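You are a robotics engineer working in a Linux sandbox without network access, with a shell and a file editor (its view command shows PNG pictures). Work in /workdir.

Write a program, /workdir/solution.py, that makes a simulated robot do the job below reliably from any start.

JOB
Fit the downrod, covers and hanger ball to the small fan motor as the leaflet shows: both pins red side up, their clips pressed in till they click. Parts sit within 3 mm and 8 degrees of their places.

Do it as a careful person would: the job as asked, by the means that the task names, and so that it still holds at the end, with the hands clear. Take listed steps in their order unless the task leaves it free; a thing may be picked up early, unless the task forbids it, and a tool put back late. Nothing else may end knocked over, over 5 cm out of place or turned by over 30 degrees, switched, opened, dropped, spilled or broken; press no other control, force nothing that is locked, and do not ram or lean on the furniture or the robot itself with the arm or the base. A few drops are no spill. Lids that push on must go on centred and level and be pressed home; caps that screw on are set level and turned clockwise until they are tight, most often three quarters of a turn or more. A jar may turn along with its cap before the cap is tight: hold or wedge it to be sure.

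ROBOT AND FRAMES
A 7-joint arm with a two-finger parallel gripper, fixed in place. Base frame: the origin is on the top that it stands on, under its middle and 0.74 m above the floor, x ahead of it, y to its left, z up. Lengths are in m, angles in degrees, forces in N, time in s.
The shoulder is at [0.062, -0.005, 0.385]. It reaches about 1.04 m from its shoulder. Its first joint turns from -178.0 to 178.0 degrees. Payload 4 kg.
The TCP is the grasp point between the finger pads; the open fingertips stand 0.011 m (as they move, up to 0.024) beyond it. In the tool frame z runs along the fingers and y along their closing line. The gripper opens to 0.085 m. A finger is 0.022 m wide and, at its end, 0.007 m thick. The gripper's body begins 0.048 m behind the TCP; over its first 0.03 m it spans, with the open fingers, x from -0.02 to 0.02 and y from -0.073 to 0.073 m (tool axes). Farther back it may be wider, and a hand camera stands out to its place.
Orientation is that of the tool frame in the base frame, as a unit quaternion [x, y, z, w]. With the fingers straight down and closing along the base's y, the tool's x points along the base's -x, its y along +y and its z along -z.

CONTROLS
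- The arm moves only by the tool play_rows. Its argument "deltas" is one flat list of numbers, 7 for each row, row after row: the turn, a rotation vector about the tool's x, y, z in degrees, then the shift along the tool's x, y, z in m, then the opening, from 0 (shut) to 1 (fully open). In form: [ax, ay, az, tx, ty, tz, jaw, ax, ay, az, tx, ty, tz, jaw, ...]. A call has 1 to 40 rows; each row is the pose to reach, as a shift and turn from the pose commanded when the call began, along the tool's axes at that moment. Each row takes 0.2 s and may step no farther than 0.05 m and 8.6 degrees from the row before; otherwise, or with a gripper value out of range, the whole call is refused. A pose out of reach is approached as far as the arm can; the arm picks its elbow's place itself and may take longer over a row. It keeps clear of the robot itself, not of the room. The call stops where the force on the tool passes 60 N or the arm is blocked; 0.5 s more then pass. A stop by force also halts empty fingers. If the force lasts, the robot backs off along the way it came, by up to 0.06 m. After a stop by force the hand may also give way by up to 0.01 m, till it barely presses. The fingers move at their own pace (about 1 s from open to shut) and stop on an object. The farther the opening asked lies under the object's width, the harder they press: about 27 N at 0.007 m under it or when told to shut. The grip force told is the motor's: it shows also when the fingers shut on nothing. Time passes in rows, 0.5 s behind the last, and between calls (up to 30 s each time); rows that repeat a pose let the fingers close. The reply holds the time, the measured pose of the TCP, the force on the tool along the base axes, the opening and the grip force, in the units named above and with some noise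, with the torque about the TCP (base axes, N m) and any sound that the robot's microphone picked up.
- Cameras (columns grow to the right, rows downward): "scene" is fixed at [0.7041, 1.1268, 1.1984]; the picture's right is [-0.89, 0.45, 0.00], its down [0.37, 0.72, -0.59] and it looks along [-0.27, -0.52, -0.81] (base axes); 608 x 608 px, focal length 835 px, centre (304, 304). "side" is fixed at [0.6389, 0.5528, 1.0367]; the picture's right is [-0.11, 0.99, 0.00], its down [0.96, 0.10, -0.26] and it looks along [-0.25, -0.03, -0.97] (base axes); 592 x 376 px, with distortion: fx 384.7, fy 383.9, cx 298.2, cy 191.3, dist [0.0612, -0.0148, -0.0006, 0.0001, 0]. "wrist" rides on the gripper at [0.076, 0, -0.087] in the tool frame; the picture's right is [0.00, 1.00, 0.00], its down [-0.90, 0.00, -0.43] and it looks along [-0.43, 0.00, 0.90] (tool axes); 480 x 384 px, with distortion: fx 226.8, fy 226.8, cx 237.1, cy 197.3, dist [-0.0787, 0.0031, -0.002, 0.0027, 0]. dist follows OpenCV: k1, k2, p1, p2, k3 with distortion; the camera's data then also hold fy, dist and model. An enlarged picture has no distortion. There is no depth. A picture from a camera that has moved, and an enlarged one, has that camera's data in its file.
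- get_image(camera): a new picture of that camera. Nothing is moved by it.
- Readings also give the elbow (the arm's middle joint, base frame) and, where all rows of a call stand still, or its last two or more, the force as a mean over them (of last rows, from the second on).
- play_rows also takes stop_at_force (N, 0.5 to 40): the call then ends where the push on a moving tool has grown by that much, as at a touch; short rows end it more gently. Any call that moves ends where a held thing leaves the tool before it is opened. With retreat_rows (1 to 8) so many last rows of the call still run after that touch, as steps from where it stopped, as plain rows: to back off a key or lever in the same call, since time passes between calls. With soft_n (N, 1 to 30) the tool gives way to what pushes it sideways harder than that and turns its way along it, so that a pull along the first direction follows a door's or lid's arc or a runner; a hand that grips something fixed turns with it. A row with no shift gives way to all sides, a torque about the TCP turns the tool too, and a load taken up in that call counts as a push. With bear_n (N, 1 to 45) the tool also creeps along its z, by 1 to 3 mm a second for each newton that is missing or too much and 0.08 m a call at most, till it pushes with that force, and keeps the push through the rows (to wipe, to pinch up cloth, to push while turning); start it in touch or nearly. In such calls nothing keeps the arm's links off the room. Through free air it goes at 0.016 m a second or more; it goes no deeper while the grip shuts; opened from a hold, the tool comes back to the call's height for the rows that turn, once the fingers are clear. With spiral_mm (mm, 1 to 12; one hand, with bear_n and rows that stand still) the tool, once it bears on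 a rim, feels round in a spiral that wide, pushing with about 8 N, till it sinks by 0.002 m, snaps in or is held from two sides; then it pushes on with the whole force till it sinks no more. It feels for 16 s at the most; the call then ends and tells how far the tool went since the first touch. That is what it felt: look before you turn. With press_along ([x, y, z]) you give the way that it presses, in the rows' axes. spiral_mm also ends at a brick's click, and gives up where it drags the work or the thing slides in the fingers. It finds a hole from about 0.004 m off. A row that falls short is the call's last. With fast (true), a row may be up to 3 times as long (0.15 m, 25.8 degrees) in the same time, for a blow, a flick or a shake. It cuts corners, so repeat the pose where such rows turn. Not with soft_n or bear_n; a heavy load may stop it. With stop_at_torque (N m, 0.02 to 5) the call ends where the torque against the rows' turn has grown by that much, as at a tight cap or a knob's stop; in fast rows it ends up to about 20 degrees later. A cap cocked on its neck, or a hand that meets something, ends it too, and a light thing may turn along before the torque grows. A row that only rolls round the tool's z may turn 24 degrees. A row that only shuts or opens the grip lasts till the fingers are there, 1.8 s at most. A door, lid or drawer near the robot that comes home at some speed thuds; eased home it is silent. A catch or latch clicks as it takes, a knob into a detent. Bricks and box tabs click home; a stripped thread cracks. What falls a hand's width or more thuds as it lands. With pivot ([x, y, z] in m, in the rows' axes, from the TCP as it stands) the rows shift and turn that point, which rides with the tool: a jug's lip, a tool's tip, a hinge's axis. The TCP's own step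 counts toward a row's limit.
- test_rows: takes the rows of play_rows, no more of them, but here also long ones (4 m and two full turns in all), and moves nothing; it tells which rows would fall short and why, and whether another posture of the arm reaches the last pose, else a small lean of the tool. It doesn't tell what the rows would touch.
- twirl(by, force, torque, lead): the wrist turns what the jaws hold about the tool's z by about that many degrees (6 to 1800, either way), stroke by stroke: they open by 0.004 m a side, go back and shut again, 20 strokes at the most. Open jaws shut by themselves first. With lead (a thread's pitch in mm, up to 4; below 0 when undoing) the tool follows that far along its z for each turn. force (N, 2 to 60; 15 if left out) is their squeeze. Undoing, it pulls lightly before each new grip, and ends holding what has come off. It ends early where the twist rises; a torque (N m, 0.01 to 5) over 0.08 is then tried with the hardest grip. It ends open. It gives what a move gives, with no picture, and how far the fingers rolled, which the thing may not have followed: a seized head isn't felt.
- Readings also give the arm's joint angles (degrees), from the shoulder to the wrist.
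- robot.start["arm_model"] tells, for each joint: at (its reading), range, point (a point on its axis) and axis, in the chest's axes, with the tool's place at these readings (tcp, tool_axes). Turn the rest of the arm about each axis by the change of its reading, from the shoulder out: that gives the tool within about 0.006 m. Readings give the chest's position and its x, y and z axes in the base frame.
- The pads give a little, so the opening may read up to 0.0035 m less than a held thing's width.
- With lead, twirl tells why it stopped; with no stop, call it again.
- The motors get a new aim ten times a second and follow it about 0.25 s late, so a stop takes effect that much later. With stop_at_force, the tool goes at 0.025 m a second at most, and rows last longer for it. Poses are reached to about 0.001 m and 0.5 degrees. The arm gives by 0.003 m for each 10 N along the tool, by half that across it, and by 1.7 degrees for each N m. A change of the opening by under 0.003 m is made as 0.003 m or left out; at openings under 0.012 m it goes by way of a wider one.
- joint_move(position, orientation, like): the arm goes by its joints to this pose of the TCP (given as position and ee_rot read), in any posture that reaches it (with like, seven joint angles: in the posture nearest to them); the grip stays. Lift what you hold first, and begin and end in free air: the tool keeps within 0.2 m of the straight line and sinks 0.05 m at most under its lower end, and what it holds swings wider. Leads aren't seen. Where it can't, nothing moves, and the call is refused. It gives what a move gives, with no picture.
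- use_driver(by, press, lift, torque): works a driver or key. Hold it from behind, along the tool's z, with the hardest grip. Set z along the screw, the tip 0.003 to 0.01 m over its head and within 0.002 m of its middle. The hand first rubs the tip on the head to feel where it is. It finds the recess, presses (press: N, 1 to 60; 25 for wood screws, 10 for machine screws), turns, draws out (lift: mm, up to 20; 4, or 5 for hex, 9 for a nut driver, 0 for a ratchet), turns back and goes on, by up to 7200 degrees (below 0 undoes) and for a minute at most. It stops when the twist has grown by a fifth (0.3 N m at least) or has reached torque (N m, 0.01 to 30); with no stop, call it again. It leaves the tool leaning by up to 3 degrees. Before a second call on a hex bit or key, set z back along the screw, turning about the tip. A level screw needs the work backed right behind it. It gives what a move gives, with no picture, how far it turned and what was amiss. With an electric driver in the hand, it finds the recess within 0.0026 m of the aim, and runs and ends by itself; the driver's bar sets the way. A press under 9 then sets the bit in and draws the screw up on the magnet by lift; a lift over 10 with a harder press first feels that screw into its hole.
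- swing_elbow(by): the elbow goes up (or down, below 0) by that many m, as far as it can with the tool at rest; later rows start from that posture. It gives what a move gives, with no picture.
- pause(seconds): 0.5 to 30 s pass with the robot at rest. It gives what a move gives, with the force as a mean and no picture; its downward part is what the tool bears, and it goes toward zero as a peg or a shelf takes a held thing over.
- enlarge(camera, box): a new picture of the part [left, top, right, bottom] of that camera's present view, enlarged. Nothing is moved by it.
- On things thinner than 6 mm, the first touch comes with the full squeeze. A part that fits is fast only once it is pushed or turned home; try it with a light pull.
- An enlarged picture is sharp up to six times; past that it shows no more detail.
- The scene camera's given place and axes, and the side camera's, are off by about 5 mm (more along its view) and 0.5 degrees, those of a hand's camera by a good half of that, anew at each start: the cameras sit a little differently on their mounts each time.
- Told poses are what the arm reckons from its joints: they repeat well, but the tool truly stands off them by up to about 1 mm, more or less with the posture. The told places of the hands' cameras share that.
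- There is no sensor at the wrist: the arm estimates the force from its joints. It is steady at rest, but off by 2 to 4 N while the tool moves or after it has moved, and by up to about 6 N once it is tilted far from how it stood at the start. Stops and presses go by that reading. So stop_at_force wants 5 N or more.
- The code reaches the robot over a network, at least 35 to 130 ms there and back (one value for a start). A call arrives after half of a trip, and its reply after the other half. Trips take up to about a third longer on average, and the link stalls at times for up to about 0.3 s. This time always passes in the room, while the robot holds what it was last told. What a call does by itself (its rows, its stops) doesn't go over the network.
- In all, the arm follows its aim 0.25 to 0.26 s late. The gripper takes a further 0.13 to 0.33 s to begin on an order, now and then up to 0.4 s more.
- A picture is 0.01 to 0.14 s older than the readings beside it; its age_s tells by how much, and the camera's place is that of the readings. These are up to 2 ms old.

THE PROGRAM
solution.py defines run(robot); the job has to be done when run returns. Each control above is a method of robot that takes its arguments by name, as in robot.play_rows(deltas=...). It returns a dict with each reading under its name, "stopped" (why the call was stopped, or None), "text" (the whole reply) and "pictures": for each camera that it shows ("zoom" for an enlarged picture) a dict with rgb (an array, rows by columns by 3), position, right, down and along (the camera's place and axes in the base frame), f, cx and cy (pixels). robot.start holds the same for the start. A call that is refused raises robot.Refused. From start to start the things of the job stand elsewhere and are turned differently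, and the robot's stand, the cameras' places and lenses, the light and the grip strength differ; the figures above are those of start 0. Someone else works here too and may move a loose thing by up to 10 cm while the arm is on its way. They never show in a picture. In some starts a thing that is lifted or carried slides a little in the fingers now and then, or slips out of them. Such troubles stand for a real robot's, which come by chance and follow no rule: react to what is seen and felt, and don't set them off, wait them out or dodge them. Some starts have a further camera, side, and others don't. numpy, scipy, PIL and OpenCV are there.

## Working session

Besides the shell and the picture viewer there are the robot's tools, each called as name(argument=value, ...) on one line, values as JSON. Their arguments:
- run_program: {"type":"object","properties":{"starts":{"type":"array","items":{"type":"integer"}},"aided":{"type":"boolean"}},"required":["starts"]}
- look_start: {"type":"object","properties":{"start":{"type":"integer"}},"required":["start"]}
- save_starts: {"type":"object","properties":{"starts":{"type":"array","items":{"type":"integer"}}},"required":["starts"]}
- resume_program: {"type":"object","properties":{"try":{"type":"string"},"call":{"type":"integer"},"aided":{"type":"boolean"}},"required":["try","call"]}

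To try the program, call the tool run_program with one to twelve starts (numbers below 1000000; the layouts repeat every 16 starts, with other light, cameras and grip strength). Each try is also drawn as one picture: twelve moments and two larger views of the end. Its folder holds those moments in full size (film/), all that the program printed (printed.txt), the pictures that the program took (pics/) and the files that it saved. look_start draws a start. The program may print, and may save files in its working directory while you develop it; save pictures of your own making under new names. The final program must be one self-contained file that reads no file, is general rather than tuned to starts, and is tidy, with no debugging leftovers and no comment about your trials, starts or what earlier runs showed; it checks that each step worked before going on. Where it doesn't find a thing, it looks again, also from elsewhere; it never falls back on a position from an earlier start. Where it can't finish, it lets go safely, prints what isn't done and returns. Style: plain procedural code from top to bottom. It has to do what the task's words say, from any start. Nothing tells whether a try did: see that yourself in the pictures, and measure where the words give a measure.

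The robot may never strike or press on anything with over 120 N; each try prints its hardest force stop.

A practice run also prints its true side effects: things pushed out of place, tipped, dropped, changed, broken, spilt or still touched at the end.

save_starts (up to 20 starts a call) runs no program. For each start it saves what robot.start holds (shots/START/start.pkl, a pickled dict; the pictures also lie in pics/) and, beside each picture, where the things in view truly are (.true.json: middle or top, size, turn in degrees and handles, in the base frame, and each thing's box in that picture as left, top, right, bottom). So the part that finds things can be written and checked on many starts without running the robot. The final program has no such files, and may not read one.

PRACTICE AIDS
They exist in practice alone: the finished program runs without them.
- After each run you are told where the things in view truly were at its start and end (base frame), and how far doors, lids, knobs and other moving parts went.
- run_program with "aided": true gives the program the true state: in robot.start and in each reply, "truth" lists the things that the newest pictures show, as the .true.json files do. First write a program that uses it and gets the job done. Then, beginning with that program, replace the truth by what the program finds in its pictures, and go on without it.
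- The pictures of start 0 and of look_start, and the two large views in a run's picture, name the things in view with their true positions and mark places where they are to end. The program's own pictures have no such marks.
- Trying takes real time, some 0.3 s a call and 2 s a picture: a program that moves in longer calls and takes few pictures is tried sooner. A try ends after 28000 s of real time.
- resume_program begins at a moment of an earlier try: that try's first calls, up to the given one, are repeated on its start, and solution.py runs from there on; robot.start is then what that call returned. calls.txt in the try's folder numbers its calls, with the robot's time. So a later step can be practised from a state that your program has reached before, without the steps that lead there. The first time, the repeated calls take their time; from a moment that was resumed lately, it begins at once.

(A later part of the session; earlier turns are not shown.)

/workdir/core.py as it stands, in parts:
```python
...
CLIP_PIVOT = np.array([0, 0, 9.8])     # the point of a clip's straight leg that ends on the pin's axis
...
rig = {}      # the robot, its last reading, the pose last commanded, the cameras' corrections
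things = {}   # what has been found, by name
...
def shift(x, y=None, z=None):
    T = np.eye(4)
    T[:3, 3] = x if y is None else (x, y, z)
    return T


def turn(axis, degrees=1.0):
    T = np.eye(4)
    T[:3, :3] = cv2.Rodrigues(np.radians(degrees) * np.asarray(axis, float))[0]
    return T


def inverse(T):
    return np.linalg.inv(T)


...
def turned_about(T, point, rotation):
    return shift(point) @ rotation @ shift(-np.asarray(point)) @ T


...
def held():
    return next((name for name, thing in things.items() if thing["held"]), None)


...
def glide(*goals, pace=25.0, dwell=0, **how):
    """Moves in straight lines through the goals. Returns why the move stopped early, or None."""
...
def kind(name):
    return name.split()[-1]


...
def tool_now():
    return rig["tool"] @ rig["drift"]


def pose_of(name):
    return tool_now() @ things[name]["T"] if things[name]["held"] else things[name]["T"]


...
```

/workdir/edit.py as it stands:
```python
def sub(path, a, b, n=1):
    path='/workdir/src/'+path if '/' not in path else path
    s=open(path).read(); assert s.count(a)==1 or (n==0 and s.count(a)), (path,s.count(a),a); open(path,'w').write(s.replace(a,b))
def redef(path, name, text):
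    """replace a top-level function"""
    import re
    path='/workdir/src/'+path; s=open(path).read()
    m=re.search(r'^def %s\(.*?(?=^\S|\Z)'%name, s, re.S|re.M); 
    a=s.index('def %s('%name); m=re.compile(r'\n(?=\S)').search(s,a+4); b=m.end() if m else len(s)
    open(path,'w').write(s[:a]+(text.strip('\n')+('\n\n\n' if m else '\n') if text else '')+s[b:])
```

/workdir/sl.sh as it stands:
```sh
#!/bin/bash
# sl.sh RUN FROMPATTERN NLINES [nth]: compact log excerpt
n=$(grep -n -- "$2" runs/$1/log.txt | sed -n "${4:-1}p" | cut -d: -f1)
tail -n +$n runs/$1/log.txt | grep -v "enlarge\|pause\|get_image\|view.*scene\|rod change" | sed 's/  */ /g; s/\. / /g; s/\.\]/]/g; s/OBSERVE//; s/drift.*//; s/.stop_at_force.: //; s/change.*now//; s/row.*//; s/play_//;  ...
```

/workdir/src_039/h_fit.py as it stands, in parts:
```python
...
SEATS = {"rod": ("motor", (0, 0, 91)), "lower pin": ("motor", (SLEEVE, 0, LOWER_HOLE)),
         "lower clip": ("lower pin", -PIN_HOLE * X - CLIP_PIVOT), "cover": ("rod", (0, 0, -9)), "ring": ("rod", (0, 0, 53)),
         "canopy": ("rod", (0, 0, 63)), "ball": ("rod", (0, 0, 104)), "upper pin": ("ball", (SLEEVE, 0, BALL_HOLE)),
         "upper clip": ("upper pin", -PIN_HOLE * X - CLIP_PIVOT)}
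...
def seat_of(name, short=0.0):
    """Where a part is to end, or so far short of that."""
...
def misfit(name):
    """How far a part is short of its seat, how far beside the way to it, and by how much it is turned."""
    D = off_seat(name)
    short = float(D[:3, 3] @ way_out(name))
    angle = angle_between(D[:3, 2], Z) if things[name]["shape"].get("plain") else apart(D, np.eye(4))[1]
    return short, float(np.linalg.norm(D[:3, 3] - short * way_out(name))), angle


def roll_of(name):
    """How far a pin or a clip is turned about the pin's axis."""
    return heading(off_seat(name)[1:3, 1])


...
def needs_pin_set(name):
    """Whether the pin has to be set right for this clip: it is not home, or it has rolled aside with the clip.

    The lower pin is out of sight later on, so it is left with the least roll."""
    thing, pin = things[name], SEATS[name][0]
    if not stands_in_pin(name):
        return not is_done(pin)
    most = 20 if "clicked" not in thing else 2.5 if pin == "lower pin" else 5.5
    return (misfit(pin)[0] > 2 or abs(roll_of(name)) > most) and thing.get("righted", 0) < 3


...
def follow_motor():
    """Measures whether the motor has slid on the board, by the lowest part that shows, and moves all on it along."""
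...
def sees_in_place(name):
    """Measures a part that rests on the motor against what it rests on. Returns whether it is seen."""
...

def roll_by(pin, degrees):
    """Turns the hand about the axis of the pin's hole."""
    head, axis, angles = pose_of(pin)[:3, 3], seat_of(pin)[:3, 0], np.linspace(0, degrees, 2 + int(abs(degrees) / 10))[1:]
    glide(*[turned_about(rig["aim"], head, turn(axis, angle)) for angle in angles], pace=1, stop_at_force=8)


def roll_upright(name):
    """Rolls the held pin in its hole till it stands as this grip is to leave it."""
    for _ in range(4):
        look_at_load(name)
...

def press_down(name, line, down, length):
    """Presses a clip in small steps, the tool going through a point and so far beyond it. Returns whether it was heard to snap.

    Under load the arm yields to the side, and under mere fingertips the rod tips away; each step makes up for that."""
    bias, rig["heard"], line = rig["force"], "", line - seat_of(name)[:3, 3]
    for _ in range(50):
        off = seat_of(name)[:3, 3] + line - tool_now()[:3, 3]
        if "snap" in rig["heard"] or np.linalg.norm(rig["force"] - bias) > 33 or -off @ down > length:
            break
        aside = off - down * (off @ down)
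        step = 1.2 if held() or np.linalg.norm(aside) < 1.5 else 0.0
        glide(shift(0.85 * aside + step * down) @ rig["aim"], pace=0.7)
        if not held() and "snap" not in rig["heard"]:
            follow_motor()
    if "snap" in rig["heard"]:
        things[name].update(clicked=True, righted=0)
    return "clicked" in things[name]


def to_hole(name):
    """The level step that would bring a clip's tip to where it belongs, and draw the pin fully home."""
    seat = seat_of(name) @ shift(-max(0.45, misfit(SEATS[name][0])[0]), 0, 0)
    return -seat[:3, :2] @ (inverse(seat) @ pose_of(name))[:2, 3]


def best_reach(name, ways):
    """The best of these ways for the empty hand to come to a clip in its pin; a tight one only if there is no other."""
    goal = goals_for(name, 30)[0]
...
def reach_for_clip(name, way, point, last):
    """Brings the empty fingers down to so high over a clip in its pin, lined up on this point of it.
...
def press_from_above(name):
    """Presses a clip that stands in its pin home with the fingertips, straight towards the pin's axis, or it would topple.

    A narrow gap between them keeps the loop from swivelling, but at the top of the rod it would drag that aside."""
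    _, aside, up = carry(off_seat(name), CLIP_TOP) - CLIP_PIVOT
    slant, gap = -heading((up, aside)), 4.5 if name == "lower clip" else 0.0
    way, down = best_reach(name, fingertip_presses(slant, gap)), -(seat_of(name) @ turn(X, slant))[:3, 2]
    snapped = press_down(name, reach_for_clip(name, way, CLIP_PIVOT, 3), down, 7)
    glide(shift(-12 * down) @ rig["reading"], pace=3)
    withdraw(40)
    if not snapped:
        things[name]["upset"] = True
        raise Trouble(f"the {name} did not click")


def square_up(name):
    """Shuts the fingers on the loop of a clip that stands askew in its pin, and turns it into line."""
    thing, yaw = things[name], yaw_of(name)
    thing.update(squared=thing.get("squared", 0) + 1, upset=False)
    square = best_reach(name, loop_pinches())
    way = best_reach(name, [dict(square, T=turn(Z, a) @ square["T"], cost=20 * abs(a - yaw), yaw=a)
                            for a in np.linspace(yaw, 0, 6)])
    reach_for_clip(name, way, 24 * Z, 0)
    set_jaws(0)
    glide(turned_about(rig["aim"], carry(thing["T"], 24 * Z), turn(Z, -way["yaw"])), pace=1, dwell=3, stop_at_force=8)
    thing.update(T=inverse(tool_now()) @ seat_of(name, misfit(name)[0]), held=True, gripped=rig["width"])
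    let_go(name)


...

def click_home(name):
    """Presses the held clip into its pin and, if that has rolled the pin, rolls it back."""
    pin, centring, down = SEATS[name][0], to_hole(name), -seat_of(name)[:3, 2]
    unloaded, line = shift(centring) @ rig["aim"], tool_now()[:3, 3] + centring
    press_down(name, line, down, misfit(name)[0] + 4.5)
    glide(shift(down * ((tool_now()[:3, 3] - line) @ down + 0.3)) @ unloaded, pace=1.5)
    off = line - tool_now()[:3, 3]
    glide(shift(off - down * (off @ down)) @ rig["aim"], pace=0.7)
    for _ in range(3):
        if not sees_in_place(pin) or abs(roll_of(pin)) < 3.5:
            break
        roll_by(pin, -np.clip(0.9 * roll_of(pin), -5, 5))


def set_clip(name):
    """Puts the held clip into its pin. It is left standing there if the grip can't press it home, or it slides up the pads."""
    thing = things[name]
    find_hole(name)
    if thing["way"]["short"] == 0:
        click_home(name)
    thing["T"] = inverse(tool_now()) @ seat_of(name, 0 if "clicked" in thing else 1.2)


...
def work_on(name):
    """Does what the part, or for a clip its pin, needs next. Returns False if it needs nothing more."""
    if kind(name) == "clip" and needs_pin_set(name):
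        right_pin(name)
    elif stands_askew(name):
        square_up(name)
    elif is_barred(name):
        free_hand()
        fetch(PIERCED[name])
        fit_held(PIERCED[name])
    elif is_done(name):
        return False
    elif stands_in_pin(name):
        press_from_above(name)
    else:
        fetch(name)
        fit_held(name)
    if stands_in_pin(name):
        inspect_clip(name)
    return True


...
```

```bash
cd /workdir; cat > e1.py <<'E'
from edit import *
f='h_fit.py'
sub(f,'''def press_down(name, line, down, length):''','''def has_clicked(name):
    """Whether the clip has been heard to snap home, which it may also do as the load comes off it."""
    if "snap" in rig.pop("heard", ""):
        things[name].update(clicked=True, righted=0)
    return "clicked" in things[name]


def press_down(name, line, down, length):''')
redef(f,'press_down','''
def press_down(name, line, down, length):
    """Presses a clip in small steps till it clicks, the tool going through a point and at most so far beyond it.

    Under load the arm yields to the side, and under mere fingertips the rod tips away; each step makes up for that."""
    bias, line = rig["force"], line - seat_of(name)[:3, 3]
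    for _ in range(50):
        off = seat_of(name)[:3, 3] + line - tool_now()[:3, 3]
        if has_clicked(name) or np.linalg.norm(rig["force"] - bias) > 33 or -off @ down > length:
            return
        aside = off - down * (off @ down)
        step = 1.2 if held() or np.linalg.norm(aside) < 1.5 else 0.0
        glide(shift(0.85 * aside + step * down) @ rig["aim"], pace=0.7)
        if not (held() or has_clicked(name)):
            follow_motor()


def ease_up(name):
    """Draws a held clip that has not clicked up a little and lets it down again, in case it has gone past its seat."""
    start = rig["aim"]
    for height in np.arange(0.6, 3.1, 0.6):
        if has_clicked(name):
            return
        glide(shift(0, 0, height) @ start, pace=0.7)
    if not has_clicked(name):
        glide(start, pace=0.7)
''')
sub(f,'''    snapped = press_down(name, reach_for_clip(name, way, CLIP_PIVOT, 3), down, 7)''','''    press_down(name, reach_for_clip(name, way, CLIP_PIVOT, 3), down, 7)''')
sub(f,'''    if not snapped:
''','''    if not has_clicked(name):
''')
sub(f,'''pace=1, dwell=3, stop_at_force=8)
    thing.update(T=inverse(tool_now()) @ seat_of(name, misfit(name)[0]), held=True''','''pace=1, dwell=3, stop_at_force=8)
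    ease_up(name)
    thing.update(T=inverse(tool_now()) @ seat_of(name, misfit(name)[0]), held=True''')
redef(f,'click_home','''
def click_home(name):
    """Presses the held clip into its pin, then rolls the pin back upright.

    The upper clip is leant till the middle of its loop is over the pin, or the press would tip the rod."""
    pin, centring, lean = SEATS[name][0], to_hole(name), 6 if name == "upper clip" else 0
    down = -(seat_of(name) @ turn(X, lean))[:3, 2]
    roll_by(pin, lean)
    unloaded, line = shift(centring) @ rig["aim"], tool_now()[:3, 3] + centring
    press_down(name, line, down, misfit(name)[0] + 4.5)
    glide(shift(down * ((tool_now()[:3, 3] - line) @ down + 0.3)) @ unloaded, pace=1.5)
    off = line - tool_now()[:3, 3]
    glide(shift(off - down * (off @ down)) @ rig["aim"], pace=0.7)
    ease_up(name)
    for _ in range(3):
        if not sees_in_place(pin) or abs(roll_of(pin)) < 3.5:
            break
        roll_by(pin, -np.clip(0.9 * roll_of(pin), -6, 6))
''')
sub(f,'''    glide(*[turned_about(rig["aim"], head, turn(axis, angle)) for angle in angles], pace=1, stop_at_force=8)
''','''    if degrees:
        glide(*[turned_about(rig["aim"], head, turn(axis, angle)) for angle in angles], pace=1, stop_at_force=8)
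''')
sub(f,'''seat_of(name, 0 if "clicked" in thing else 1.2)''','''seat_of(name, 0 if has_clicked(name) else 1.2)''')
sub(f,'''    """Does what the part, or for a clip its pin, needs next. Returns False if it needs nothing more."""
    if kind(name) == "clip" and needs_pin_set(name):''','''    """Does what the part, or for a clip its pin, needs next. Returns False if it needs nothing more."""
    if kind(name) == "clip" and needs_pin_set(name):''')
sub(f,'''    most = 20 if "clicked" not in thing else 2.5''','''    most = 20 if not has_clicked(name) else 2.5''')
E
python3 e1.py && grep -n 'heard\|"clicked"' src/*.py | cut -c1-170; cat t/full.py; grep -n "heard\|snap" t/mock.py
```

```text
src/d_arm.py:112:    rig["heard"] = rig.get("heard", "") + str(reply.get("heard") or "")
src/h_fit.py:91:    if not stands_in_pin(name) or "clicked" in thing:
src/h_fit.py:114:    return not thing["held"] and not thing.get("lost") and ("clicked" in thing if kind(name) == "clip" else is_seated(name))
src/h_fit.py:151:    yaws, play = ((0,), 3) if "clicked" in things[name] else (range(-30, 31, 15), 10)
src/h_fit.py:254:    things[pin].update(T=things[pin]["T"] @ turn(X, roll_of(name) - roll_of(pin) + (0 if "clicked" in thing else 5)), lost=False)
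src/h_fit.py:286:    (pin, place), clicked, views = SEATS[name], "clicked" in things[name], []
src/h_fit.py:721:    """Whether the clip has been heard to snap home, which it may also do as the load comes off it."""
src/h_fit.py:722:    if "snap" in rig.pop("heard", ""):
src/h_fit.py:724:    return "clicked" in things[name]
src/h_fit.py:880:    if is_entered(name) and dict(clip="clicked" in things[name], pin=short < 22).get(kind(name), True):
_run = run
def run(robot):
    try: _run(Traced(robot))
    except Exception:
        log(traceback.format_exc()); print(traceback.format_exc()[-400:])
    log('END real', int(time.time() - _t0))
8:        return {'position':T[:3,3]/1000,'ee_rot':Rotation.from_matrix(T[:3,:3]).as_quat(),'width':s.w/1000,'joint angles':q,'force':[0,0,0],'stopped':None,'heard':'snap'}
```

```bash
cd /workdir; cat > e1.py <<'E'
from edit import *
f='h_fit.py'
redef(f,'roll_by','''
def roll_by(pin, degrees):
    """Turns the hand, and with it a pin in its hole, about the hole's axis."""
    head, axis, angles = pose_of(pin)[:3, 3], seat_of(pin)[:3, 0], np.linspace(0, degrees, 2 + int(abs(degrees) / 10))[1:]
    if degrees:
        glide(*[turned_about(rig["aim"], head, turn(axis, angle)) for angle in angles], pace=1, stop_at_force=8)
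    if not things[pin]["held"]:
        things[pin]["T"] = things[pin]["T"] @ turn(X, degrees)
''')
sub(f,'''        if not sees_in_place(pin) or abs(roll_of(pin)) < 3.5:
            break
        roll_by(pin, -np.clip(0.9 * roll_of(pin), -6, 6))''','''        sees_in_place(pin)
        if abs(roll_of(pin)) < 3.5:
            break
        roll_by(pin, -np.clip(0.9 * roll_of(pin), -6, 6))''')
E
python3 e1.py && ./build.sh t/full.py && (timeout 500 python3 -m t.mock 0 > m1.txt 2>&1 & timeout 500 python3 -m t.mock 5 > m2.txt 2>&1; wait; tail -n 3 m1.txt m2.txt | cut -c1-200); cp -r src src_040
```

```text
==> m1.txt <==
    low upper clip [317, 317, 317, 317] [-205. -111.  115.] [-52.   5. 317.] turn 1 cpu 0
   least {'lower pin': (0.4, 'push', 'push_through'), 'lower clip': (-0.4, 'set_jaws', 'sj'), 'ring': (0.6, 'push', 'slide_home'), 'upper pin': (0.4, 'push', 'push_through')}
   bad [] cpu 98

==> m2.txt <==
    low upper clip [317, 317, 317, 317] [-205. -111.  115.] [-52.   5. 317.] turn 1 cpu 0
   least {'lower pin': (0.4, 'push', 'push_through'), 'lower clip': (-0.4, 'set_jaws', 'sj'), 'ring': (0.6, 'push', 'slide_home'), 'upper pin': (0.4, 'set_jaws', 'sj')}
   bad [] cpu 109
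```

run_program(starts=[295,296,253,293,294,277,267,261,284,279,260,289], aided=true)

```text
start 295: the program ran to its end; ended at 1071 s after 694 calls; force stops 0; side effects: none; picture: runs/040_start295/film.png
truly, at the start (base frame, m): short downrod middle [0.217, 0.615, 0.085], turned 115.0 degrees; cross pin middle [0.278, 0.588, 0.014], turned -106.0 degrees; coupling cover middle [0.47, 0.771, 0.051], turned 128.0 degrees; trim ring middle [0.481, 0.341, 0.012], turned -15.0 degrees; white canopy middle [0.318, 0.097, 0.035], turned -140.0 degrees; hanger ball middle [0.227, 0.715, 0.035], turned 60.0 degrees; cross pin middle [0.369, 0.649, 0.014], turned -32.0 degrees; spring clip middle [0.394, 0.236, 0.034], turned 90.0 degrees; spring clip middle [0.394, 0.296, 0.034], turned 90.0 degrees
truly, at the end (base frame, m): short downrod middle [0.282, 0.44, 0.167], turned 91.0 degrees; cross pin middle [0.282, 0.44, 0.107], turned 90.0 degrees; coupling cover middle [0.283, 0.439, 0.126], turned 130.0 degrees; trim ring middle [0.283, 0.439, 0.149], turned 16.0 degrees; white canopy middle [0.283, 0.439, 0.181], turned 12.0 degrees; hanger ball middle [0.282, 0.439, 0.22], turned 93.0 degrees; cross pin middle [0.282, 0.439, 0.227], turned 92.0 degrees; spring clip middle [0.28, 0.419, 0.237], turned 91.0 degrees; small fan motor middle [0.282, 0.44, 0.066], turned 90.0 degrees; green kit board middle [0.312, 0.44, 0.017], turned 90.0 degrees; downrod leaflet middle [0.006, 0.464, 0.133], turned 85.0 degrees

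start 296: the program ran to its end; ended at 1088 s after 693 calls; force stops 0; side effects: none; picture: runs/040_start296/film.png
truly, at the start (base frame, m): short downrod middle [0.588, 0.352, 0.085], turned 70.0 degrees; cross pin middle [0.858, 0.34, 0.013], turned -85.0 degrees; coupling cover middle [0.714, 0.211, 0.053], turned 40.0 degrees; trim ring middle [0.344, -0.121, 0.014], turned 112.0 degrees; white canopy middle [0.329, 0.07, 0.035], turned -12.0 degrees; hanger ball middle [0.666, 0.416, 0.035], turned 15.0 degrees; cross pin middle [0.814, 0.232, 0.016], turned -45.0 degrees; spring clip middle [0.445, -0.041, 0.034], turned 45.0 degrees; small fan motor middle [0.51, 0.183, 0.066], turned 45.0 degrees; green kit board middle [0.532, 0.161, 0.017], turned 45.0 degrees
truly, at the end (base frame, m): short downrod middle [0.51, 0.182, 0.167], turned 45.0 degrees; cross pin middle [0.51, 0.182, 0.227], turned 45.0 degrees; coupling cover middle [0.511, 0.183, 0.126], turned 34.0 degrees; trim ring middle [0.512, 0.183, 0.149], turned 81.0 degrees; white canopy middle [0.512, 0.183, 0.181], turned 111.0 degrees; hanger ball middle [0.51, 0.182, 0.22], turned 45.0 degrees; cross pin middle [0.511, 0.182, 0.107], turned 45.0 degrees; spring clip middle [0.493, 0.17, 0.237], turned 44.0 degrees; small fan motor middle [0.511, 0.182, 0.066], turned 45.0 degrees; green kit board middle [0.532, 0.161, 0.017], turned 45.0 degrees; downrod leaflet middle [0.306, 0.363, 0.133], turned 39.0 degrees
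Trying again: the cover slipped out of the fingers.

start 253: the program ran to its end; ended at 1150 s after 728 calls; force stops 0; side effects: none; picture: runs/040_start253/film.png
truly, at the start (base frame, m): short downrod middle [0.588, 0.352, 0.085], turned 70.0 degrees; cross pin middle [0.648, 0.09, 0.014], turned -49.0 degrees; coupling cover middle [0.813, 0.324, 0.053], turned 55.0 degrees; trim ring middle [0.566, 0.014, 0.014], turned 125.0 degrees; white canopy middle [0.344, 0.073, 0.035], turned -137.0 degrees; hanger ball middle [0.666, 0.416, 0.035], turned 15.0 degrees; cross pin middle [0.641, 0.319, 0.014], turned 101.0 degrees; small fan motor middle [0.51, 0.183, 0.066], turned 45.0 degrees; green kit board middle [0.532, 0.161, 0.017], turned 45.0 degrees
truly, at the end (base frame, m): short downrod middle [0.511, 0.183, 0.167], turned 46.0 degrees; cross pin middle [0.511, 0.183, 0.107], turned 45.0 degrees; coupling cover middle [0.51, 0.183, 0.126], turned 56.0 degrees; trim ring middle [0.51, 0.183, 0.149], turned 111.0 degrees; white canopy middle [0.51, 0.181, 0.181], turned -17.0 degrees; hanger ball middle [0.511, 0.182, 0.22], turned 46.0 degrees; cross pin middle [0.511, 0.183, 0.227], turned 46.0 degrees; spring clip middle [0.495, 0.17, 0.237], turned 46.0 degrees; small fan motor middle [0.511, 0.182, 0.066], turned 45.0 degrees; green kit board middle [0.532, 0.161, 0.017], turned 45.0 degrees; downrod leaflet middle [0.334, 0.41, 0.133], turned 47.0 degrees
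Trying again: the lower pin slipped out of the fingers.

start 293: the program ran to its end; ended at 1748 s after 941 calls; force stops 0; side effects: none; picture: runs/040_start293/film.png
truly, at the start (base frame, m): short downrod middle [0.588, 0.282, 0.085], turned 70.0 degrees; cross pin middle [0.589, 0.347, 0.014], turned 33.0 degrees; coupling cover middle [0.824, 0.292, 0.053], turned 8.0 degrees; trim ring middle [0.232, -0.176, 0.005], turned 54.0 degrees; white canopy middle [0.303, -0.006, 0.035], turned -169.0 degrees; hanger ball middle [0.666, 0.345, 0.035], turned 15.0 degrees; cross pin middle [0.765, 0.092, 0.011], turned 10.0 degrees; small fan motor middle [0.511, 0.112, 0.066], turned 45.0 degrees; green kit board middle [0.532, 0.091, 0.017], turned 45.0 degrees; downrod leaflet middle [0.333, 0.325, 0.133], turned 49.0 degrees
truly, at the end (base frame, m): short downrod middle [0.511, 0.112, 0.167], turned 46.0 degrees; cross pin middle [0.511, 0.112, 0.107], turned 45.0 degrees; coupling cover middle [0.511, 0.112, 0.126], turned -22.0 degrees; trim ring middle [0.511, 0.112, 0.149], turned -126.0 degrees; white canopy middle [0.511, 0.112, 0.181], turned -48.0 degrees; hanger ball middle [0.511, 0.112, 0.22], turned 46.0 degrees; cross pin middle [0.511, 0.112, 0.227], turned 46.0 degrees; spring clip middle [0.494, 0.099, 0.237], turned 46.0 degrees; small fan motor middle [0.51, 0.112, 0.066], turned 45.0 degrees; green kit board middle [0.532, 0.091, 0.017], turned 45.0 degrees; downrod leaflet middle [0.333, 0.325, 0.133], turned 49.0 degrees
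Trying again: the ball slipped out of the fingers.
Trying again: the fingers did not close on the ball.
Trying again: the fingers did not close on the ball.
Trying again: the fingers did not close on the ball.
Trying again: the fingers did not close on the ball.
Trying again: the fingers did not close on the ball.
Trying again: the fingers did not close on the ball.
Trying again: the fingers did not close on the ball.
Trying again: the fingers did not close on the ball.
Trying again: the upper pin slipped out of the fingers.

start 294: the program ran to its end; ended at 990 s after 657 calls; force stops 0; side effects: none; picture: runs/040_start294/film.png
truly, at the start (base frame, m): short downrod middle [0.588, 0.282, 0.085], turned 70.0 degrees; cross pin middle [0.623, 0.254, 0.014], turned 51.0 degrees; coupling cover middle [0.783, 0.294, 0.053], turned 81.0 degrees; trim ring middle [0.487, -0.166, 0.014], turned -86.0 degrees; white canopy middle [0.34, -0.049, 0.035], turned 3.0 degrees; hanger ball middle [0.666, 0.345, 0.035], turned 15.0 degrees; cross pin middle [0.615, 0.017, 0.014], turned -162.0 degrees; small fan motor middle [0.511, 0.112, 0.066], turned 45.0 degrees
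truly, at the end (base frame, m): short downrod middle [0.511, 0.112, 0.167], turned 46.0 degrees; cross pin middle [0.511, 0.112, 0.107], turned 45.0 degrees; coupling cover middle [0.511, 0.112, 0.126], turned 52.0 degrees; trim ring middle [0.51, 0.111, 0.149], turned -41.0 degrees; white canopy middle [0.51, 0.111, 0.181], turned 140.0 degrees; hanger ball middle [0.51, 0.111, 0.22], turned 47.0 degrees; cross pin middle [0.511, 0.111, 0.227], turned 46.0 degrees; spring clip middle [0.494, 0.099, 0.237], turned 45.0 degrees; small fan motor middle [0.511, 0.112, 0.066], turned 45.0 degrees; green kit board middle [0.532, 0.091, 0.017], turned 45.0 degrees; downrod leaflet middle [0.323, 0.327, 0.133], turned 53.0 degrees

start 277: the program ran to its end; ended at 1564 s after 927 calls; force stops 0; side effects: none; picture: runs/040_start277/film.png
truly, at the start (base frame, m): short downrod middle [0.588, 0.282, 0.085], turned 70.0 degrees; cross pin middle [0.589, 0.347, 0.014], turned 33.0 degrees; coupling cover middle [0.824, 0.292, 0.053], turned 8.0 degrees; trim ring middle [0.232, -0.176, 0.005], turned 54.0 degrees; white canopy middle [0.303, -0.006, 0.035], turned -169.0 degrees; hanger ball middle [0.666, 0.345, 0.035], turned 15.0 degrees; cross pin middle [0.765, 0.092, 0.011], turned 10.0 degrees; spring clip middle [0.445, -0.112, 0.034], turned 45.0 degrees; spring clip middle [0.487, -0.069, 0.034], turned 45.0 degrees; downrod leaflet middle [0.333, 0.325, 0.133], turned 49.0 degrees; small fan motor middle [0.511, 0.112, 0.066], turned 45.0 degrees
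truly, at the end (base frame, m): short downrod middle [0.51, 0.112, 0.167], turned 44.0 degrees; cross pin middle [0.51, 0.112, 0.107], turned 44.0 degrees; coupling cover middle [0.511, 0.112, 0.126], turned -22.0 degrees; trim ring middle [0.511, 0.112, 0.149], turned -128.0 degrees; white canopy middle [0.512, 0.112, 0.181], turned -48.0 degrees; hanger ball middle [0.51, 0.112, 0.22], turned 45.0 degrees; cross pin middle [0.51, 0.112, 0.227], turned 45.0 degrees; spring clip middle [0.494, 0.1, 0.237], turned 43.0 degrees; small fan motor middle [0.51, 0.112, 0.066], turned 45.0 degrees; green kit board middle [0.532, 0.091, 0.017], turned 45.0 degrees; downrod leaflet middle [0.333, 0.325, 0.133], turned 49.0 degrees
Trying again: the camera can't be brought there.
Trying again: the fingers did not close on the upper pin.
Trying again: the fingers did not close on the upper pin.
Trying again: the fingers did not close on the upper pin.
Trying again: the fingers did not close on the upper pin.
Trying again: the fingers did not close on the upper pin.
Trying again: the fingers did not close on the upper pin.
Trying again: the fingers did not close on the upper pin.
Trying again: the fingers did not close on the upper pin.
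Trying again: the fingers did not close on the upper pin.

start 267: the program ran to its end; ended at 897 s after 592 calls; force stops 0; side effects: none; picture: runs/040_start267/film.png
truly, at the start (base frame, m): short downrod middle [0.217, 0.615, 0.085], turned 115.0 degrees; cross pin middle [0.45, 0.42, 0.014], turned 179.0 degrees; coupling cover middle [0.383, 0.773, 0.053], turned -88.0 degrees; trim ring middle [0.468, 0.322, 0.014], turned -14.0 degrees; white canopy middle [0.275, 0.238, 0.035], turned -142.0 degrees; hanger ball middle [0.227, 0.715, 0.035], turned 60.0 degrees; cross pin middle [0.467, 0.536, 0.013], turned -23.0 degrees; spring clip middle [0.394, 0.236, 0.034], turned 90.0 degrees; spring clip middle [0.394, 0.296, 0.034], turned 90.0 degrees; small fan motor middle [0.282, 0.44, 0.066], turned 90.0 degrees; green kit board middle [0.312, 0.44, 0.017], turned 90.0 degrees; downrod leaflet middle [-0.002, 0.464, 0.133], turned 83.0 degrees
truly, at the end (base frame, m): short downrod middle [0.282, 0.44, 0.167], turned 91.0 degrees; cross pin middle [0.282, 0.439, 0.227], turned 91.0 degrees; coupling cover middle [0.282, 0.44, 0.126], turned -88.0 degrees; trim ring middle [0.282, 0.439, 0.149], turned 16.0 degrees; white canopy middle [0.283, 0.44, 0.181], turned -21.0 degrees; hanger ball middle [0.282, 0.439, 0.22], turned 91.0 degrees; cross pin middle [0.282, 0.44, 0.107], turned 90.0 degrees; spring clip middle [0.28, 0.419, 0.237], turned 91.0 degrees; small fan motor middle [0.282, 0.44, 0.066], turned 90.0 degrees; green kit board middle [0.312, 0.44, 0.017], turned 90.0 degrees; downrod leaflet middle [-0.002, 0.464, 0.133], turned 83.0 degrees

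start 261: the program ran to its end; ended at 1224 s after 750 calls; force stops 0; side effects: none; picture: runs/040_start261/film.png
truly, at the start (base frame, m): short downrod middle [0.588, 0.282, 0.085], turned 70.0 degrees; cross pin middle [0.589, 0.347, 0.014], turned 33.0 degrees; coupling cover middle [0.824, 0.292, 0.053], turned 8.0 degrees; trim ring middle [0.232, -0.176, 0.005], turned 54.0 degrees; white canopy middle [0.303, -0.006, 0.035], turned -169.0 degrees; hanger ball middle [0.666, 0.345, 0.035], turned 15.0 degrees; cross pin middle [0.765, 0.092, 0.011], turned 10.0 degrees
truly, at the end (base frame, m): short downrod middle [0.511, 0.112, 0.167], turned 46.0 degrees; cross pin middle [0.511, 0.112, 0.107], turned 45.0 degrees; coupling cover middle [0.511, 0.112, 0.126], turned -23.0 degrees; trim ring middle [0.51, 0.112, 0.149], turned -127.0 degrees; white canopy middle [0.511, 0.112, 0.181], turned -49.0 degrees; hanger ball middle [0.51, 0.111, 0.22], turned 47.0 degrees; cross pin middle [0.51, 0.111, 0.227], turned 47.0 degrees; spring clip middle [0.494, 0.099, 0.238], turned 46.0 degrees; small fan motor middle [0.511, 0.112, 0.066], turned 45.0 degrees; green kit board middle [0.532, 0.091, 0.017], turned 45.0 degrees; downrod leaflet middle [0.333, 0.325, 0.133], turned 49.0 degrees
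Trying again: the fingers did not close on the upper pin.
Trying again: the upper pin slipped out of the fingers.

start 284: the program ran to its end; ended at 957 s after 640 calls; force stops 0; side effects: none; picture: runs/040_start284/film.png
truly, at the start (base frame, m): short downrod middle [0.402, 0.143, 0.085], turned -110.0 degrees; cross pin middle [0.404, 0.088, 0.014], turned -35.0 degrees; coupling cover middle [0.269, 0.34, 0.053], turned 136.0 degrees; trim ring middle [0.33, 0.441, 0.012], turned 18.0 degrees; white canopy middle [0.658, 0.407, 0.035], turned 48.0 degrees; hanger ball middle [0.324, 0.079, 0.035], turned -165.0 degrees; cross pin middle [0.423, 0.448, 0.014], turned -139.0 degrees; spring clip middle [0.545, 0.536, 0.034], turned -135.0 degrees; spring clip middle [0.503, 0.494, 0.034], turned -135.0 degrees; small fan motor middle [0.479, 0.312, 0.066], turned -135.0 degrees; green kit board middle [0.458, 0.334, 0.017], turned -135.0 degrees; downrod leaflet middle [0.653, 0.105, 0.133], turned -130.0 degrees
truly, at the end (base frame, m): short downrod middle [0.479, 0.313, 0.167], turned -135.0 degrees; cross pin middle [0.479, 0.313, 0.107], turned -135.0 degrees; coupling cover middle [0.479, 0.313, 0.126], turned 46.0 degrees; trim ring middle [0.479, 0.313, 0.149], turned -41.0 degrees; white canopy middle [0.48, 0.313, 0.181], turned 33.0 degrees; hanger ball middle [0.48, 0.313, 0.22], turned -134.0 degrees; cross pin middle [0.479, 0.312, 0.227], turned -134.0 degrees; spring clip middle [0.495, 0.324, 0.237], turned -137.0 degrees; small fan motor middle [0.479, 0.313, 0.066], turned -135.0 degrees; green kit board middle [0.458, 0.334, 0.017], turned -135.0 degrees; downrod leaflet middle [0.653, 0.105, 0.133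], turned -130.0 degrees

start 279: the program ran to its end; ended at 966 s after 626 calls; force stops 0; side effects: none; picture: runs/040_start279/film.png
truly, at the start (base frame, m): short downrod middle [0.217, 0.615, 0.085], turned 115.0 degrees; cross pin middle [0.278, 0.588, 0.014], turned -106.0 degrees; coupling cover middle [0.47, 0.771, 0.051], turned 128.0 degrees; trim ring middle [0.481, 0.341, 0.012], turned -15.0 degrees; white canopy middle [0.318, 0.097, 0.035], turned -140.0 degrees; hanger ball middle [0.227, 0.715, 0.035], turned 60.0 degrees; cross pin middle [0.369, 0.649, 0.014], turned -32.0 degrees; small fan motor middle [0.282, 0.44, 0.066], turned 90.0 degrees; green kit board middle [0.312, 0.44, 0.017], turned 90.0 degrees
truly, at the end (base frame, m): short downrod middle [0.283, 0.44, 0.167], turned 89.0 degrees; cross pin middle [0.283, 0.44, 0.107], turned 90.0 degrees; coupling cover middle [0.283, 0.44, 0.126], turned 127.0 degrees; trim ring middle [0.283, 0.44, 0.149], turned 15.0 degrees; white canopy middle [0.283, 0.44, 0.181], turned 11.0 degrees; hanger ball middle [0.283, 0.439, 0.22], turned 89.0 degrees; cross pin middle [0.283, 0.44, 0.227], turned 89.0 degrees; spring clip middle [0.279, 0.419, 0.237], turned 91.0 degrees; small fan motor middle [0.282, 0.44, 0.066], turned 90.0 degrees; green kit board middle [0.312, 0.44, 0.017], turned 90.0 degrees; downrod leaflet middle [0.006, 0.464, 0.133], turned 85.0 degrees

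start 260: the program ran to its end; ended at 1139 s after 726 calls; force stops 0; side effects: none; picture: runs/040_start260/film.png
truly, at the start (base frame, m): short downrod middle [0.588, 0.352, 0.085], turned 70.0 degrees; cross pin middle [0.663, 0.5, 0.014], turned -45.0 degrees; coupling cover middle [0.776, 0.198, 0.053], turned -172.0 degrees; trim ring middle [0.542, -0.068, 0.012], turned -85.0 degrees; white canopy middle [0.332, -0.085, 0.035], turned 135.0 degrees; hanger ball middle [0.666, 0.416, 0.035], turned 15.0 degrees; cross pin middle [0.704, 0.112, 0.013], turned 158.0 degrees
truly, at the end (base frame, m): short downrod middle [0.511, 0.183, 0.167], turned 45.0 degrees; cross pin middle [0.511, 0.183, 0.227], turned 45.0 degrees; coupling cover middle [0.51, 0.183, 0.126], turned -141.0 degrees; trim ring middle [0.511, 0.183, 0.149], turned -70.0 degrees; white canopy middle [0.511, 0.183, 0.181], turned -74.0 degrees; hanger ball middle [0.511, 0.182, 0.22], turned 45.0 degrees; cross pin middle [0.511, 0.183, 0.107], turned 45.0 degrees; spring clip middle [0.494, 0.171, 0.237], turned 46.0 degrees; small fan motor middle [0.511, 0.183, 0.066], turned 45.0 degrees; green kit board middle [0.532, 0.161, 0.017], turned 45.0 degrees; downrod leaflet middle [0.305, 0.38, 0.133], turned 49.0 degrees

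start 289: the program ran to its end; ended at 780 s after 386 calls; force stops 0; side effects: none; picture: runs/040_start289/film.png
truly, at the start (base frame, m): short downrod middle [0.615, -0.167, 0.085], turned 25.0 degrees; cross pin middle [0.452, -0.389, 0.014], turned 156.0 degrees; coupling cover middle [0.787, -0.363, 0.053], turned -99.0 degrees; trim ring middle [0.28, -0.405, 0.014], turned 96.0 degrees; white canopy middle [0.205, -0.197, 0.035], turned 0.0 degrees; hanger ball middle [0.715, -0.177, 0.035], turned -30.0 degrees; cross pin middle [0.732, -0.257, 0.014], turned 51.0 degrees; downrod leaflet middle [0.454, 0.046, 0.133], turned 5.0 degrees; small fan motor middle [0.44, -0.232, 0.066], turned 0.0 degrees; green kit board middle [0.44, -0.262, 0.017], turned 0.0 degrees
truly, at the end (base frame, m): short downrod middle [0.44, -0.232, 0.167], turned 0.0 degrees; cross pin middle [0.452, -0.389, 0.014], turned 156.0 degrees; coupling cover middle [1.041, -0.312, 0.038], turned -80.0 degrees; trim ring middle [0.28, -0.405, 0.014], turned 96.0 degrees; white canopy middle [0.205, -0.197, 0.035], turned 0.0 degrees; hanger ball middle [0.715, -0.177, 0.035], turned -30.0 degrees; cross pin middle [0.44, -0.232, 0.107], turned 0.0 degrees; spring clip middle [0.419, -0.229, 0.117], turned 0.0 degrees; small fan motor middle [0.44, -0.232, 0.066], turned 0.0 degrees; downrod leaflet middle [0.454, 0.046, 0.133], turned 5.0 degrees; green kit board middle [0.44, -0.262, 0.017], turned 0.0 degrees
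Trying again: the lower pin slipped out of the fingers.
Trying again: the cover slipped out of the fingers.
Stopped: not found: cover. Not fitted: cover, ring, canopy, ball, upper pin, upper clip.
```

```bash
cd /workdir; python3 -m t.up 040; python3 -m t.endst 040 | cut -c1-170; python3 -m t.cx lower 040 | cut -c1-150
```

```text
284 snap Fz 9 Fy -3.1 dz -5.4 -7.5 dy -4.7 lean -0 pin y -0.1 -> +0.5 roll +8 low [8] [3] [1]
261 snap Fz 10 Fy +0.7 dz -4.7 -5.8 dy -5.8 lean 0 pin y -0.4 -> -0.2 roll +5 low [0] [0] [0]
293 snap Fz 11 Fy -0.5 dz -4.9 -6.1 dy -4.8 lean -1 pin y +0.4 -> +0.5 roll +3 low [0] [0] [0]
295 snap Fz 12 Fy -0.6 dz -4.4 -6.5 dy -4.9 lean 1 pin y -0.3 -> +0.0 roll +5 low [19] [24] [30]
253 snap Fz 12 Fy -0.9 dz -3.4 -4.9 dy -4.2 lean -0 pin y -0.1 -> +0.2 roll +3 low [0] [0] [0]
279 snap Fz 13 Fy +0.1 dz -4.9 -7.8 dy -3.5 lean 1 pin y -0.9 -> -0.7 roll +5 low [7] [4] [9]
294 snap Fz 13 Fy +0.8 dz -4.6 -5.7 dy -5.0 lean -0 pin y +0.1 -> -0.3 roll +5 low [0] [0] [0]
277 snap Fz 13 Fy -0.5 dz -4.7 -5.3 dy -4.6 lean 1 pin y +0.4 -> +0.9 roll +7 low [0] [1] [1]
260 snap Fz 14 Fy +0.2 dz -5.6 -7.7 dy -3.2 lean -1 pin y -0.1 -> -0.0 roll +5 low [3] [1] [1]
267 snap Fz 14 Fy -0.7 dz -4.5 -5.5 dy -5.2 lean -0 pin y +0.4 -> +1.3 roll +4 low [0] [1] [0]
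296 snap Fz 18 Fy -0.5 dz -6.8 -6.8 dy -3.8 lean -1 pin y -0.4 -> +0.4 roll +2 low [0] [1] [0]
040_start253 | pinL(1,1,107) y+0 t0 | clipL(-21,4,117) y+3 t0 | ball(0,0,220) y+1 t0 | pinU(1,1,227) y+1 t0 | clipU(-20,3,237) y+1 t0
040_start260 | pinL(0,0,107) y+0 t1 | clipL(-20,4,117) y-1 t1 | ball(-1,-1,220) y+0 t0 | pinU(0,0,227) y+0 t0 | clipU(-21,4,237) y+1 t0
040_start261 | pinL(0,0,107) y+0 t0 | clipL(-20,3,117) y+1 t1 | ball(-1,0,220) y+2 t0 | pinU(-1,0,227) y+2 t1 | clipU(-21,3,238) y+1 t1
040_start267 | pinL(0,0,107) y+0 t0 | clipL(-20,3,117) y-1 t0 | ball(-1,0,220) y+1 t0 | pinU(-1,0,227) y+1 t1 | clipU(-21,2,237) y+1 t1
040_start277 | pinL(0,0,107) y-1 t1 | clipL(-20,3,118) y-2 t1 | ball(0,0,220) y+0 t0 | pinU(0,0,227) y+0 t0 | clipU(-20,3,237) y-2 t0
040_start279 | pinL(0,-1,107) y+0 t9 | clipL(-21,3,117) y-1 t0 | ball(-1,-1,220) y-1 t0 | pinU(0,-1,227) y-1 t0 | clipU(-21,3,237) y+1 t0
040_start284 | pinL(0,0,107) y+0 t1 | clipL(-21,4,117) y+1 t1 | ball(-1,1,220) y+1 t0 | pinU(1,1,227) y+1 t0 | clipU(-19,4,237) y-2 t0
040_start289 | pinL(0,0,107) y+0 t0 | clipL(-21,3,117) y+0 t0 | - | - | -
040_start293 | pinL(1,-1,107) y+0 t0 | clipL(-20,3,117) y+1 t0 | ball(1,-1,220) y+1 t0 | pinU(1,-1,227) y+1 t0 | clipU(-21,2,237) y+1 t0
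040_start294 | pinL(0,0,107) y+0 t0 | clipL(-21,4,117) y-1 t0 | ball(-1,0,220) y+2 t0 | pinU(-1,-1,227) y+1 t0 | clipU(-21,3,237) y+0 t0
040_start295 | pinL(0,0,107) y+0 t30 | clipL(-20,8,114) y+2 t31 | ball(-1,0,220) y+3 t0 | pinU(-1,0,227) y+2 t1 | clipU(-21,2,237) y+1 t1
040_start296 | pinL(0,0,107) y+0 t0 | clipL(-21,4,117) y+1 t0 | ball(-1,1,220) y+0 t0 | pinU(-1,1,227) y+0 t0 | clipU(-21,4,237) y-1 t0
253 yaw +3 hand +0.7 cx -0.3 x [-0.6 -0.7 -1.2 -1.1 -0.7  0.1  0.  -0.5  0.4 -1. ] Fz [ 0  0  0  1  4  7  8 11 13 12] lean 29.2
260 yaw -1 hand +0.1 cx -0.1 x [-1.6 -1.7 -2.6 -1.6 -1.5 -2.3 -1.1 -1.6 -1.6] Fz [ 0 -1 -2  0  2  4  6  8 10] lean 40.2
261 yaw +1 hand +0.5 cx -0.1 x [-1.1 -0.6 -0.6 -0.5 -0.2 -0.4 -0.2] Fz [-1  0  0  1  4  4  6] lean -32.3
267 yaw -1 hand +0.2 cx -0.6 x [-1.2 -1.  -1.2 -0.9 -0.6 -0.7 -0.4 -0.2 -0.4 -0.6 -0.2] Fz [ 0 -1 -1  0  3  5  7  9 10 12 14] lean 32.1
277 yaw -1 hand -0.2 cx -0.2 x [-0.1 -1.1 -0.6 -0.2 -0.4 -0.4  0.2  0.  -0.6] Fz [ 0  0  0  0  3  6  7  9 10] lean -30.6
279 yaw +0 hand +0.3 cx -0.5 x [-0.8 -1.4 -1.3 -0.2 -0.7 -0.4 -0.4 -0.9 -0.4 -0.7 -0.8 -0.6] Fz [-1  0  0  1  2  6  6  8 10 12 14 15] lean 32.1
284 yaw +2 hand -1.2 cx +0.4 x [ 0.4 -0.2 -0.4 -0.5 -0.8 -0.3 -0.3 -0.3 -0.4 -0.5 -0.1] Fz [ 0  2  1  2  5  7  9 10 11 13 14] lean 30.8
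289 yaw +0 hand +0.3 cx -0.3 x [-0.7 -0.7 -0.7 -0.7 -0.4 -0.1 -0.3 -0.3 -0.8] Fz [1 1 0 0 3 5 7 9 9] lean -32.3
293 yaw +1 hand -0.2 cx -0.3 x [-0.7 -0.7 -0.7 -0.4 -0.5 -0.7 -0.6 -0.4] Fz [0 0 1 3 5 5 9 9] lean 24.6
294 yaw -2 hand +0.6 cx -0.2 x [-0.1 -0.5 -0.6  0.6 -0.3 -0.2  0.1 -0.1  0.4 -0.4 -0.5] Fz [ 1  1  1  2  3  6  8 10 12 14 13] lean 25.3
295 yaw +1 hand +2.0 cx -0.2 x [-0.2 -0.8 -0.9 -0.8 -0.5 -0.2 -0.6] Fz [0 0 0 2 4 6 7] lean 31.9
296 yaw +1 hand +0.3 cx +0.1 x [ 0.  -0.6 -0.4  0.4 -0.7  0.3 -0.2 -0.2 -0.2 -0.1  0.1  0.3 -0.1] Fz [ 0 -1  0  1  2  4  6  8  9 10 11 13 14] lean 31.
```

```bash
cd /workdir; ./sl.sh 040_start277 "DONE ball" 90
```

```text
DONE ball [0 1.4 0.4] [1.2 0.7 194.7] [-1 -0.1 0.1]
==== checkpoint ball call 452
PLAN upper pin cpu 0 None
PLAN upper pin cpu 87 ('[-39.8 -21.8 -0] [140 0 90]', 'w 6 cost 417', 'place [80 -140 20] [-162.3 90 -57.3]')
>> pick upper pin
 #453  t 681.8 [-0.8 -0.5 307.5] [-0.9 0.5 180] F [-0.1 -0.4 -0.8] w 12.4 
 #454  t 684.2 [-0.9 -0.2 340.2] [-0.9 0.4 -180] F [0.3 -0.8 0.2] w 12.4 
 #455 joint t 692.3 [152 -183 339.2] [145.2 29.1 -180] F [-0.4 -0.1 -0.8] w 12.4 [-11 41 -33 74 31 44 162]
 #456  t 695.8 [151.2 -182.8 80.1] [145.6 29.4 -179.9] F [0.2 -1.5 0.6] w 12.4 
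 v199 ok ['upper pin'] [] 0.87 [[0.83, 1.0], [0.91, 1.0]]  upper pin  [179.2 -203 7.4] [-33.7 10.4 -89.4] 
 #460  {8} t 700.1 [149.3 -184.8 50.9] [145.9 29.6 179.7] F [0.4 -1.1 0.8] w 12.4 
 v201 ok ['upper pin'] [] 0.87 [[0.86, 1.0], [0.88, 0.96]]  upper pin  [178.6 -202.7 7.7] [-33.6 10.4 -89.4] 
 #464  {8} t 704.3 [148.6 -183.1 36.2] [146.1 29.7 179.1] F [-0.4 -0.8 -0.8] w 12.4 
 #465  t 705.5 [148.7 -183.2 36.2] [146.1 29.7 179.1] F [-0.4 -1 -0.7] w 5.6 
>> lift upper pin
 #466  {20} t 707.2 [148.9 -183.3 50.7] [146 29.7 179] F [0.1 -0.4 -1] w 5.6 
 #467  t 709.1 [148.6 -183.2 81.6] [146.1 29.7 179.1] F [0.4 -0.6 -0.9] w 5.6 
 #468  {10} t 714.7 [247.5 -114.3 81.6] [146.1 29.7 179.1] F [0 -0.7 -1.1] w 5.6 
 v203 ok ['upper pin'] [] 0.91 [[0.91, 0.6], [0.91, 0.78]]  upper pin  [277.6 -134.7 53.2] [-33.7 10.5 -89] 
>> lay_down upper pin
LOW upper pin [115, 115, 130, 105] cpu 2
 #472  {12} t 726.5 [88.9 -131.3 128.5] [21 -42.2 158.3] F [1 -1 -0.5] w 5.6 
 #473  {12} t 729.4 [59.5 -134.8 105.5] [-14.4 -49.8 179.7] F [1.3 -0.8 -0.9] w 5.6 
 v205 ok ['upper pin'] [] 0.82 [[0.75, 0.6], [0.88, 0.91]]  upper pin  [80.4 -139.5 64.7] [114.4 89.5 -141.7] 
 v207LIKELIEST upper pin of 36 q 0.83 colour 0.96 [0.4 -0 -0] [-0.1 0.1 -0.3] cpu 4
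SLID? upper pin False
 #479  {6} t 737.9 [59.1 -134.5 66.8] [-15 -50.3 179.2] F [-0.4 -0.6 -1.8] w 5.6 
 #480  {6} t 739.6 [58.2 -134.8 61.3] [-15.3 -50.2 179.1] F [0.3 -1.1 0.6] w 5.6 
>> let_go upper pin
 #481  t 740.8 [58.6 -134.6 59.9] [-15.3 -50.2 179.1] F [0.1 -1.9 -2.2] w 12.0 
 #482  t 743.1 [38.1 -128.8 105.9] [-15 -50.2 178.9] F [0.1 -0.4 -2.2] w 12.0 
>> stand_tall
TROUBLE the arm found no clear way
>> stand_tall
TROUBLE the arm found no clear way
>> stand_tall
TROUBLE the arm found no clear way
TROUBLE the camera can't be brought there
>> recover upper pin
 #483  t 758.0 [-6 -115.5 125.2] [-15.2 -50.2 178.9] F [-0.2 -2.1 -0.5] w 12.0 
>> stand_tall
TROUBLE the arm found no clear way
 #484  t 763.2 [-6 -115.7 130] [-15 -50.2 178.9] F [-0.4 -1 -0.8] w 12.0 
 #485 joint t 771.4 [-9.5 15.2 336.7] [-29.7 -25.1 179.8] F [1 0.3 -0.8] w 12.0 [-33 17 -58 116 -148 -34 150]
 v209 ok ['ball'] [] 0.91 [[0.88, 0.92], [0.93, 1.0]]  ball  [1.5 0.4 194.7] [-1 -0.1 0.1] misfit [0 1.5 0.4]
 v211 ok ['ball', 'rod'] [] 0.88 [[0.83, 0.91], [0.92, 1.0]]  ball  [1.6 0.5 194.6] [-1.2 -0.3 0.1] misfit [-0 1.7 0.4]
PLAN upper pin cpu 0 None
PLAN upper pin cpu 2 ('[-34.9 0 20.7] [0 -55 180]', 'w 6 cost 58', 'place [93 -130.9 16.5] [35 -6.6 0]')
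>> pick upper pin
 #491  t 777.4 [-9.5 15.1 336.5] [-29.7 -25.1 179.8] F [0.8 0.3 -0.9] w 20.0 
 #492 joint t 786.5 [267.7 -220.9 511.3] [-90.7 -21.2 -99.8] F [-0.4 -2.3 -1.3] w 20.0 [-21 46 -31 72 -86 31 50]
 #493 joint t 792.2 [73.5 -160.2 159.7] [-105.1 35.2 179.9] F [-0.2 0.1 -0.3] w 20.0 [-9 76 -2 28 -26 98 -51]
 #494  t 793.5 [73.7 -160.4 101] [-105 35.2 -179.9] F [0.1 -1.5 -0.3] w 20.0 
 v213 ok ['upper pin'] [] 0.83 [[0.76, 1.0], [0.9, 1.0]]  upper pin  [78.6 -140.6 20.5] [42.5 89.3 146] 
 #498  {8} t 797.9 [72.5 -161.5 70.4] [-103.3 35.6 -179.6] F [-0.5 -1.1 -0.1] w 20.0 
 v215 ok ['upper pin'] [] 0.83 [[0.75, 1.0], [0.9, 0.7]]  upper pin  [78.4 -140.2 20.6] [67.1 87.3 170.3] 
 #502  {8} t 802.3 [72.9 -162.6 54.4] [-103.2 37.4 -179.4] F [-0.8 -1.5 0.3] w 20.0 
 #503  t 803.4 [72.8 -162.6 54.1] [-102.9 37.4 -179.3] F [-0.6 -1.6 -0.4] w 0.0 
 #504  t 804.8 [72.8 -162.6 54.1] [-102.9 37.4 -179.3] F [-0.5 -1.6 -0.3] w 20.0 
TROUBLE the fingers did not close on the upper pin
>> recover upper pin
 #505  t 807.2 [72.7 -163.4 104.3] [-102.9 37.4 -179.3] F [0.7 -1.1 0.2] w 20.0 
 #506  t 808.7 [72.9 -163 160.1] [-102.9 37.4 -179.5] F [-0.2 -1.5 -0.5] w 20.0 
 #507 joint t 812.7 [25 -4.3 340.7] [-29.9 -5.1 -179.9] F [0.4 0.7 -0.1] w 20.0 [14 24 -1 88 0 62 0]
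 v217 ok ['ball'] [] 0.92 [[0.92, 1.0], [0.92, 1.0]]  ball  [1.4 0.5 194.6] [-1.2 -0.3 0.1] misfit [-0 1.5 0.4]
 v219 ok ['ball', 'rod'] [] 0.91 [[0.89, 1.0], [0.93, 1.0]]  ball  [1.3 0.6 194.5] [-1.1 -0.1 0.1] misfit [-0.1 1.7 0.2]
>> search
 #513 joint t 816.9 [37.6 -107.4 353.8] [-38.5 -10 179.9] F [-0.9 -0.5 -0.7] w 20.0 [6 29 0 78 0 62 0]
 v221
```

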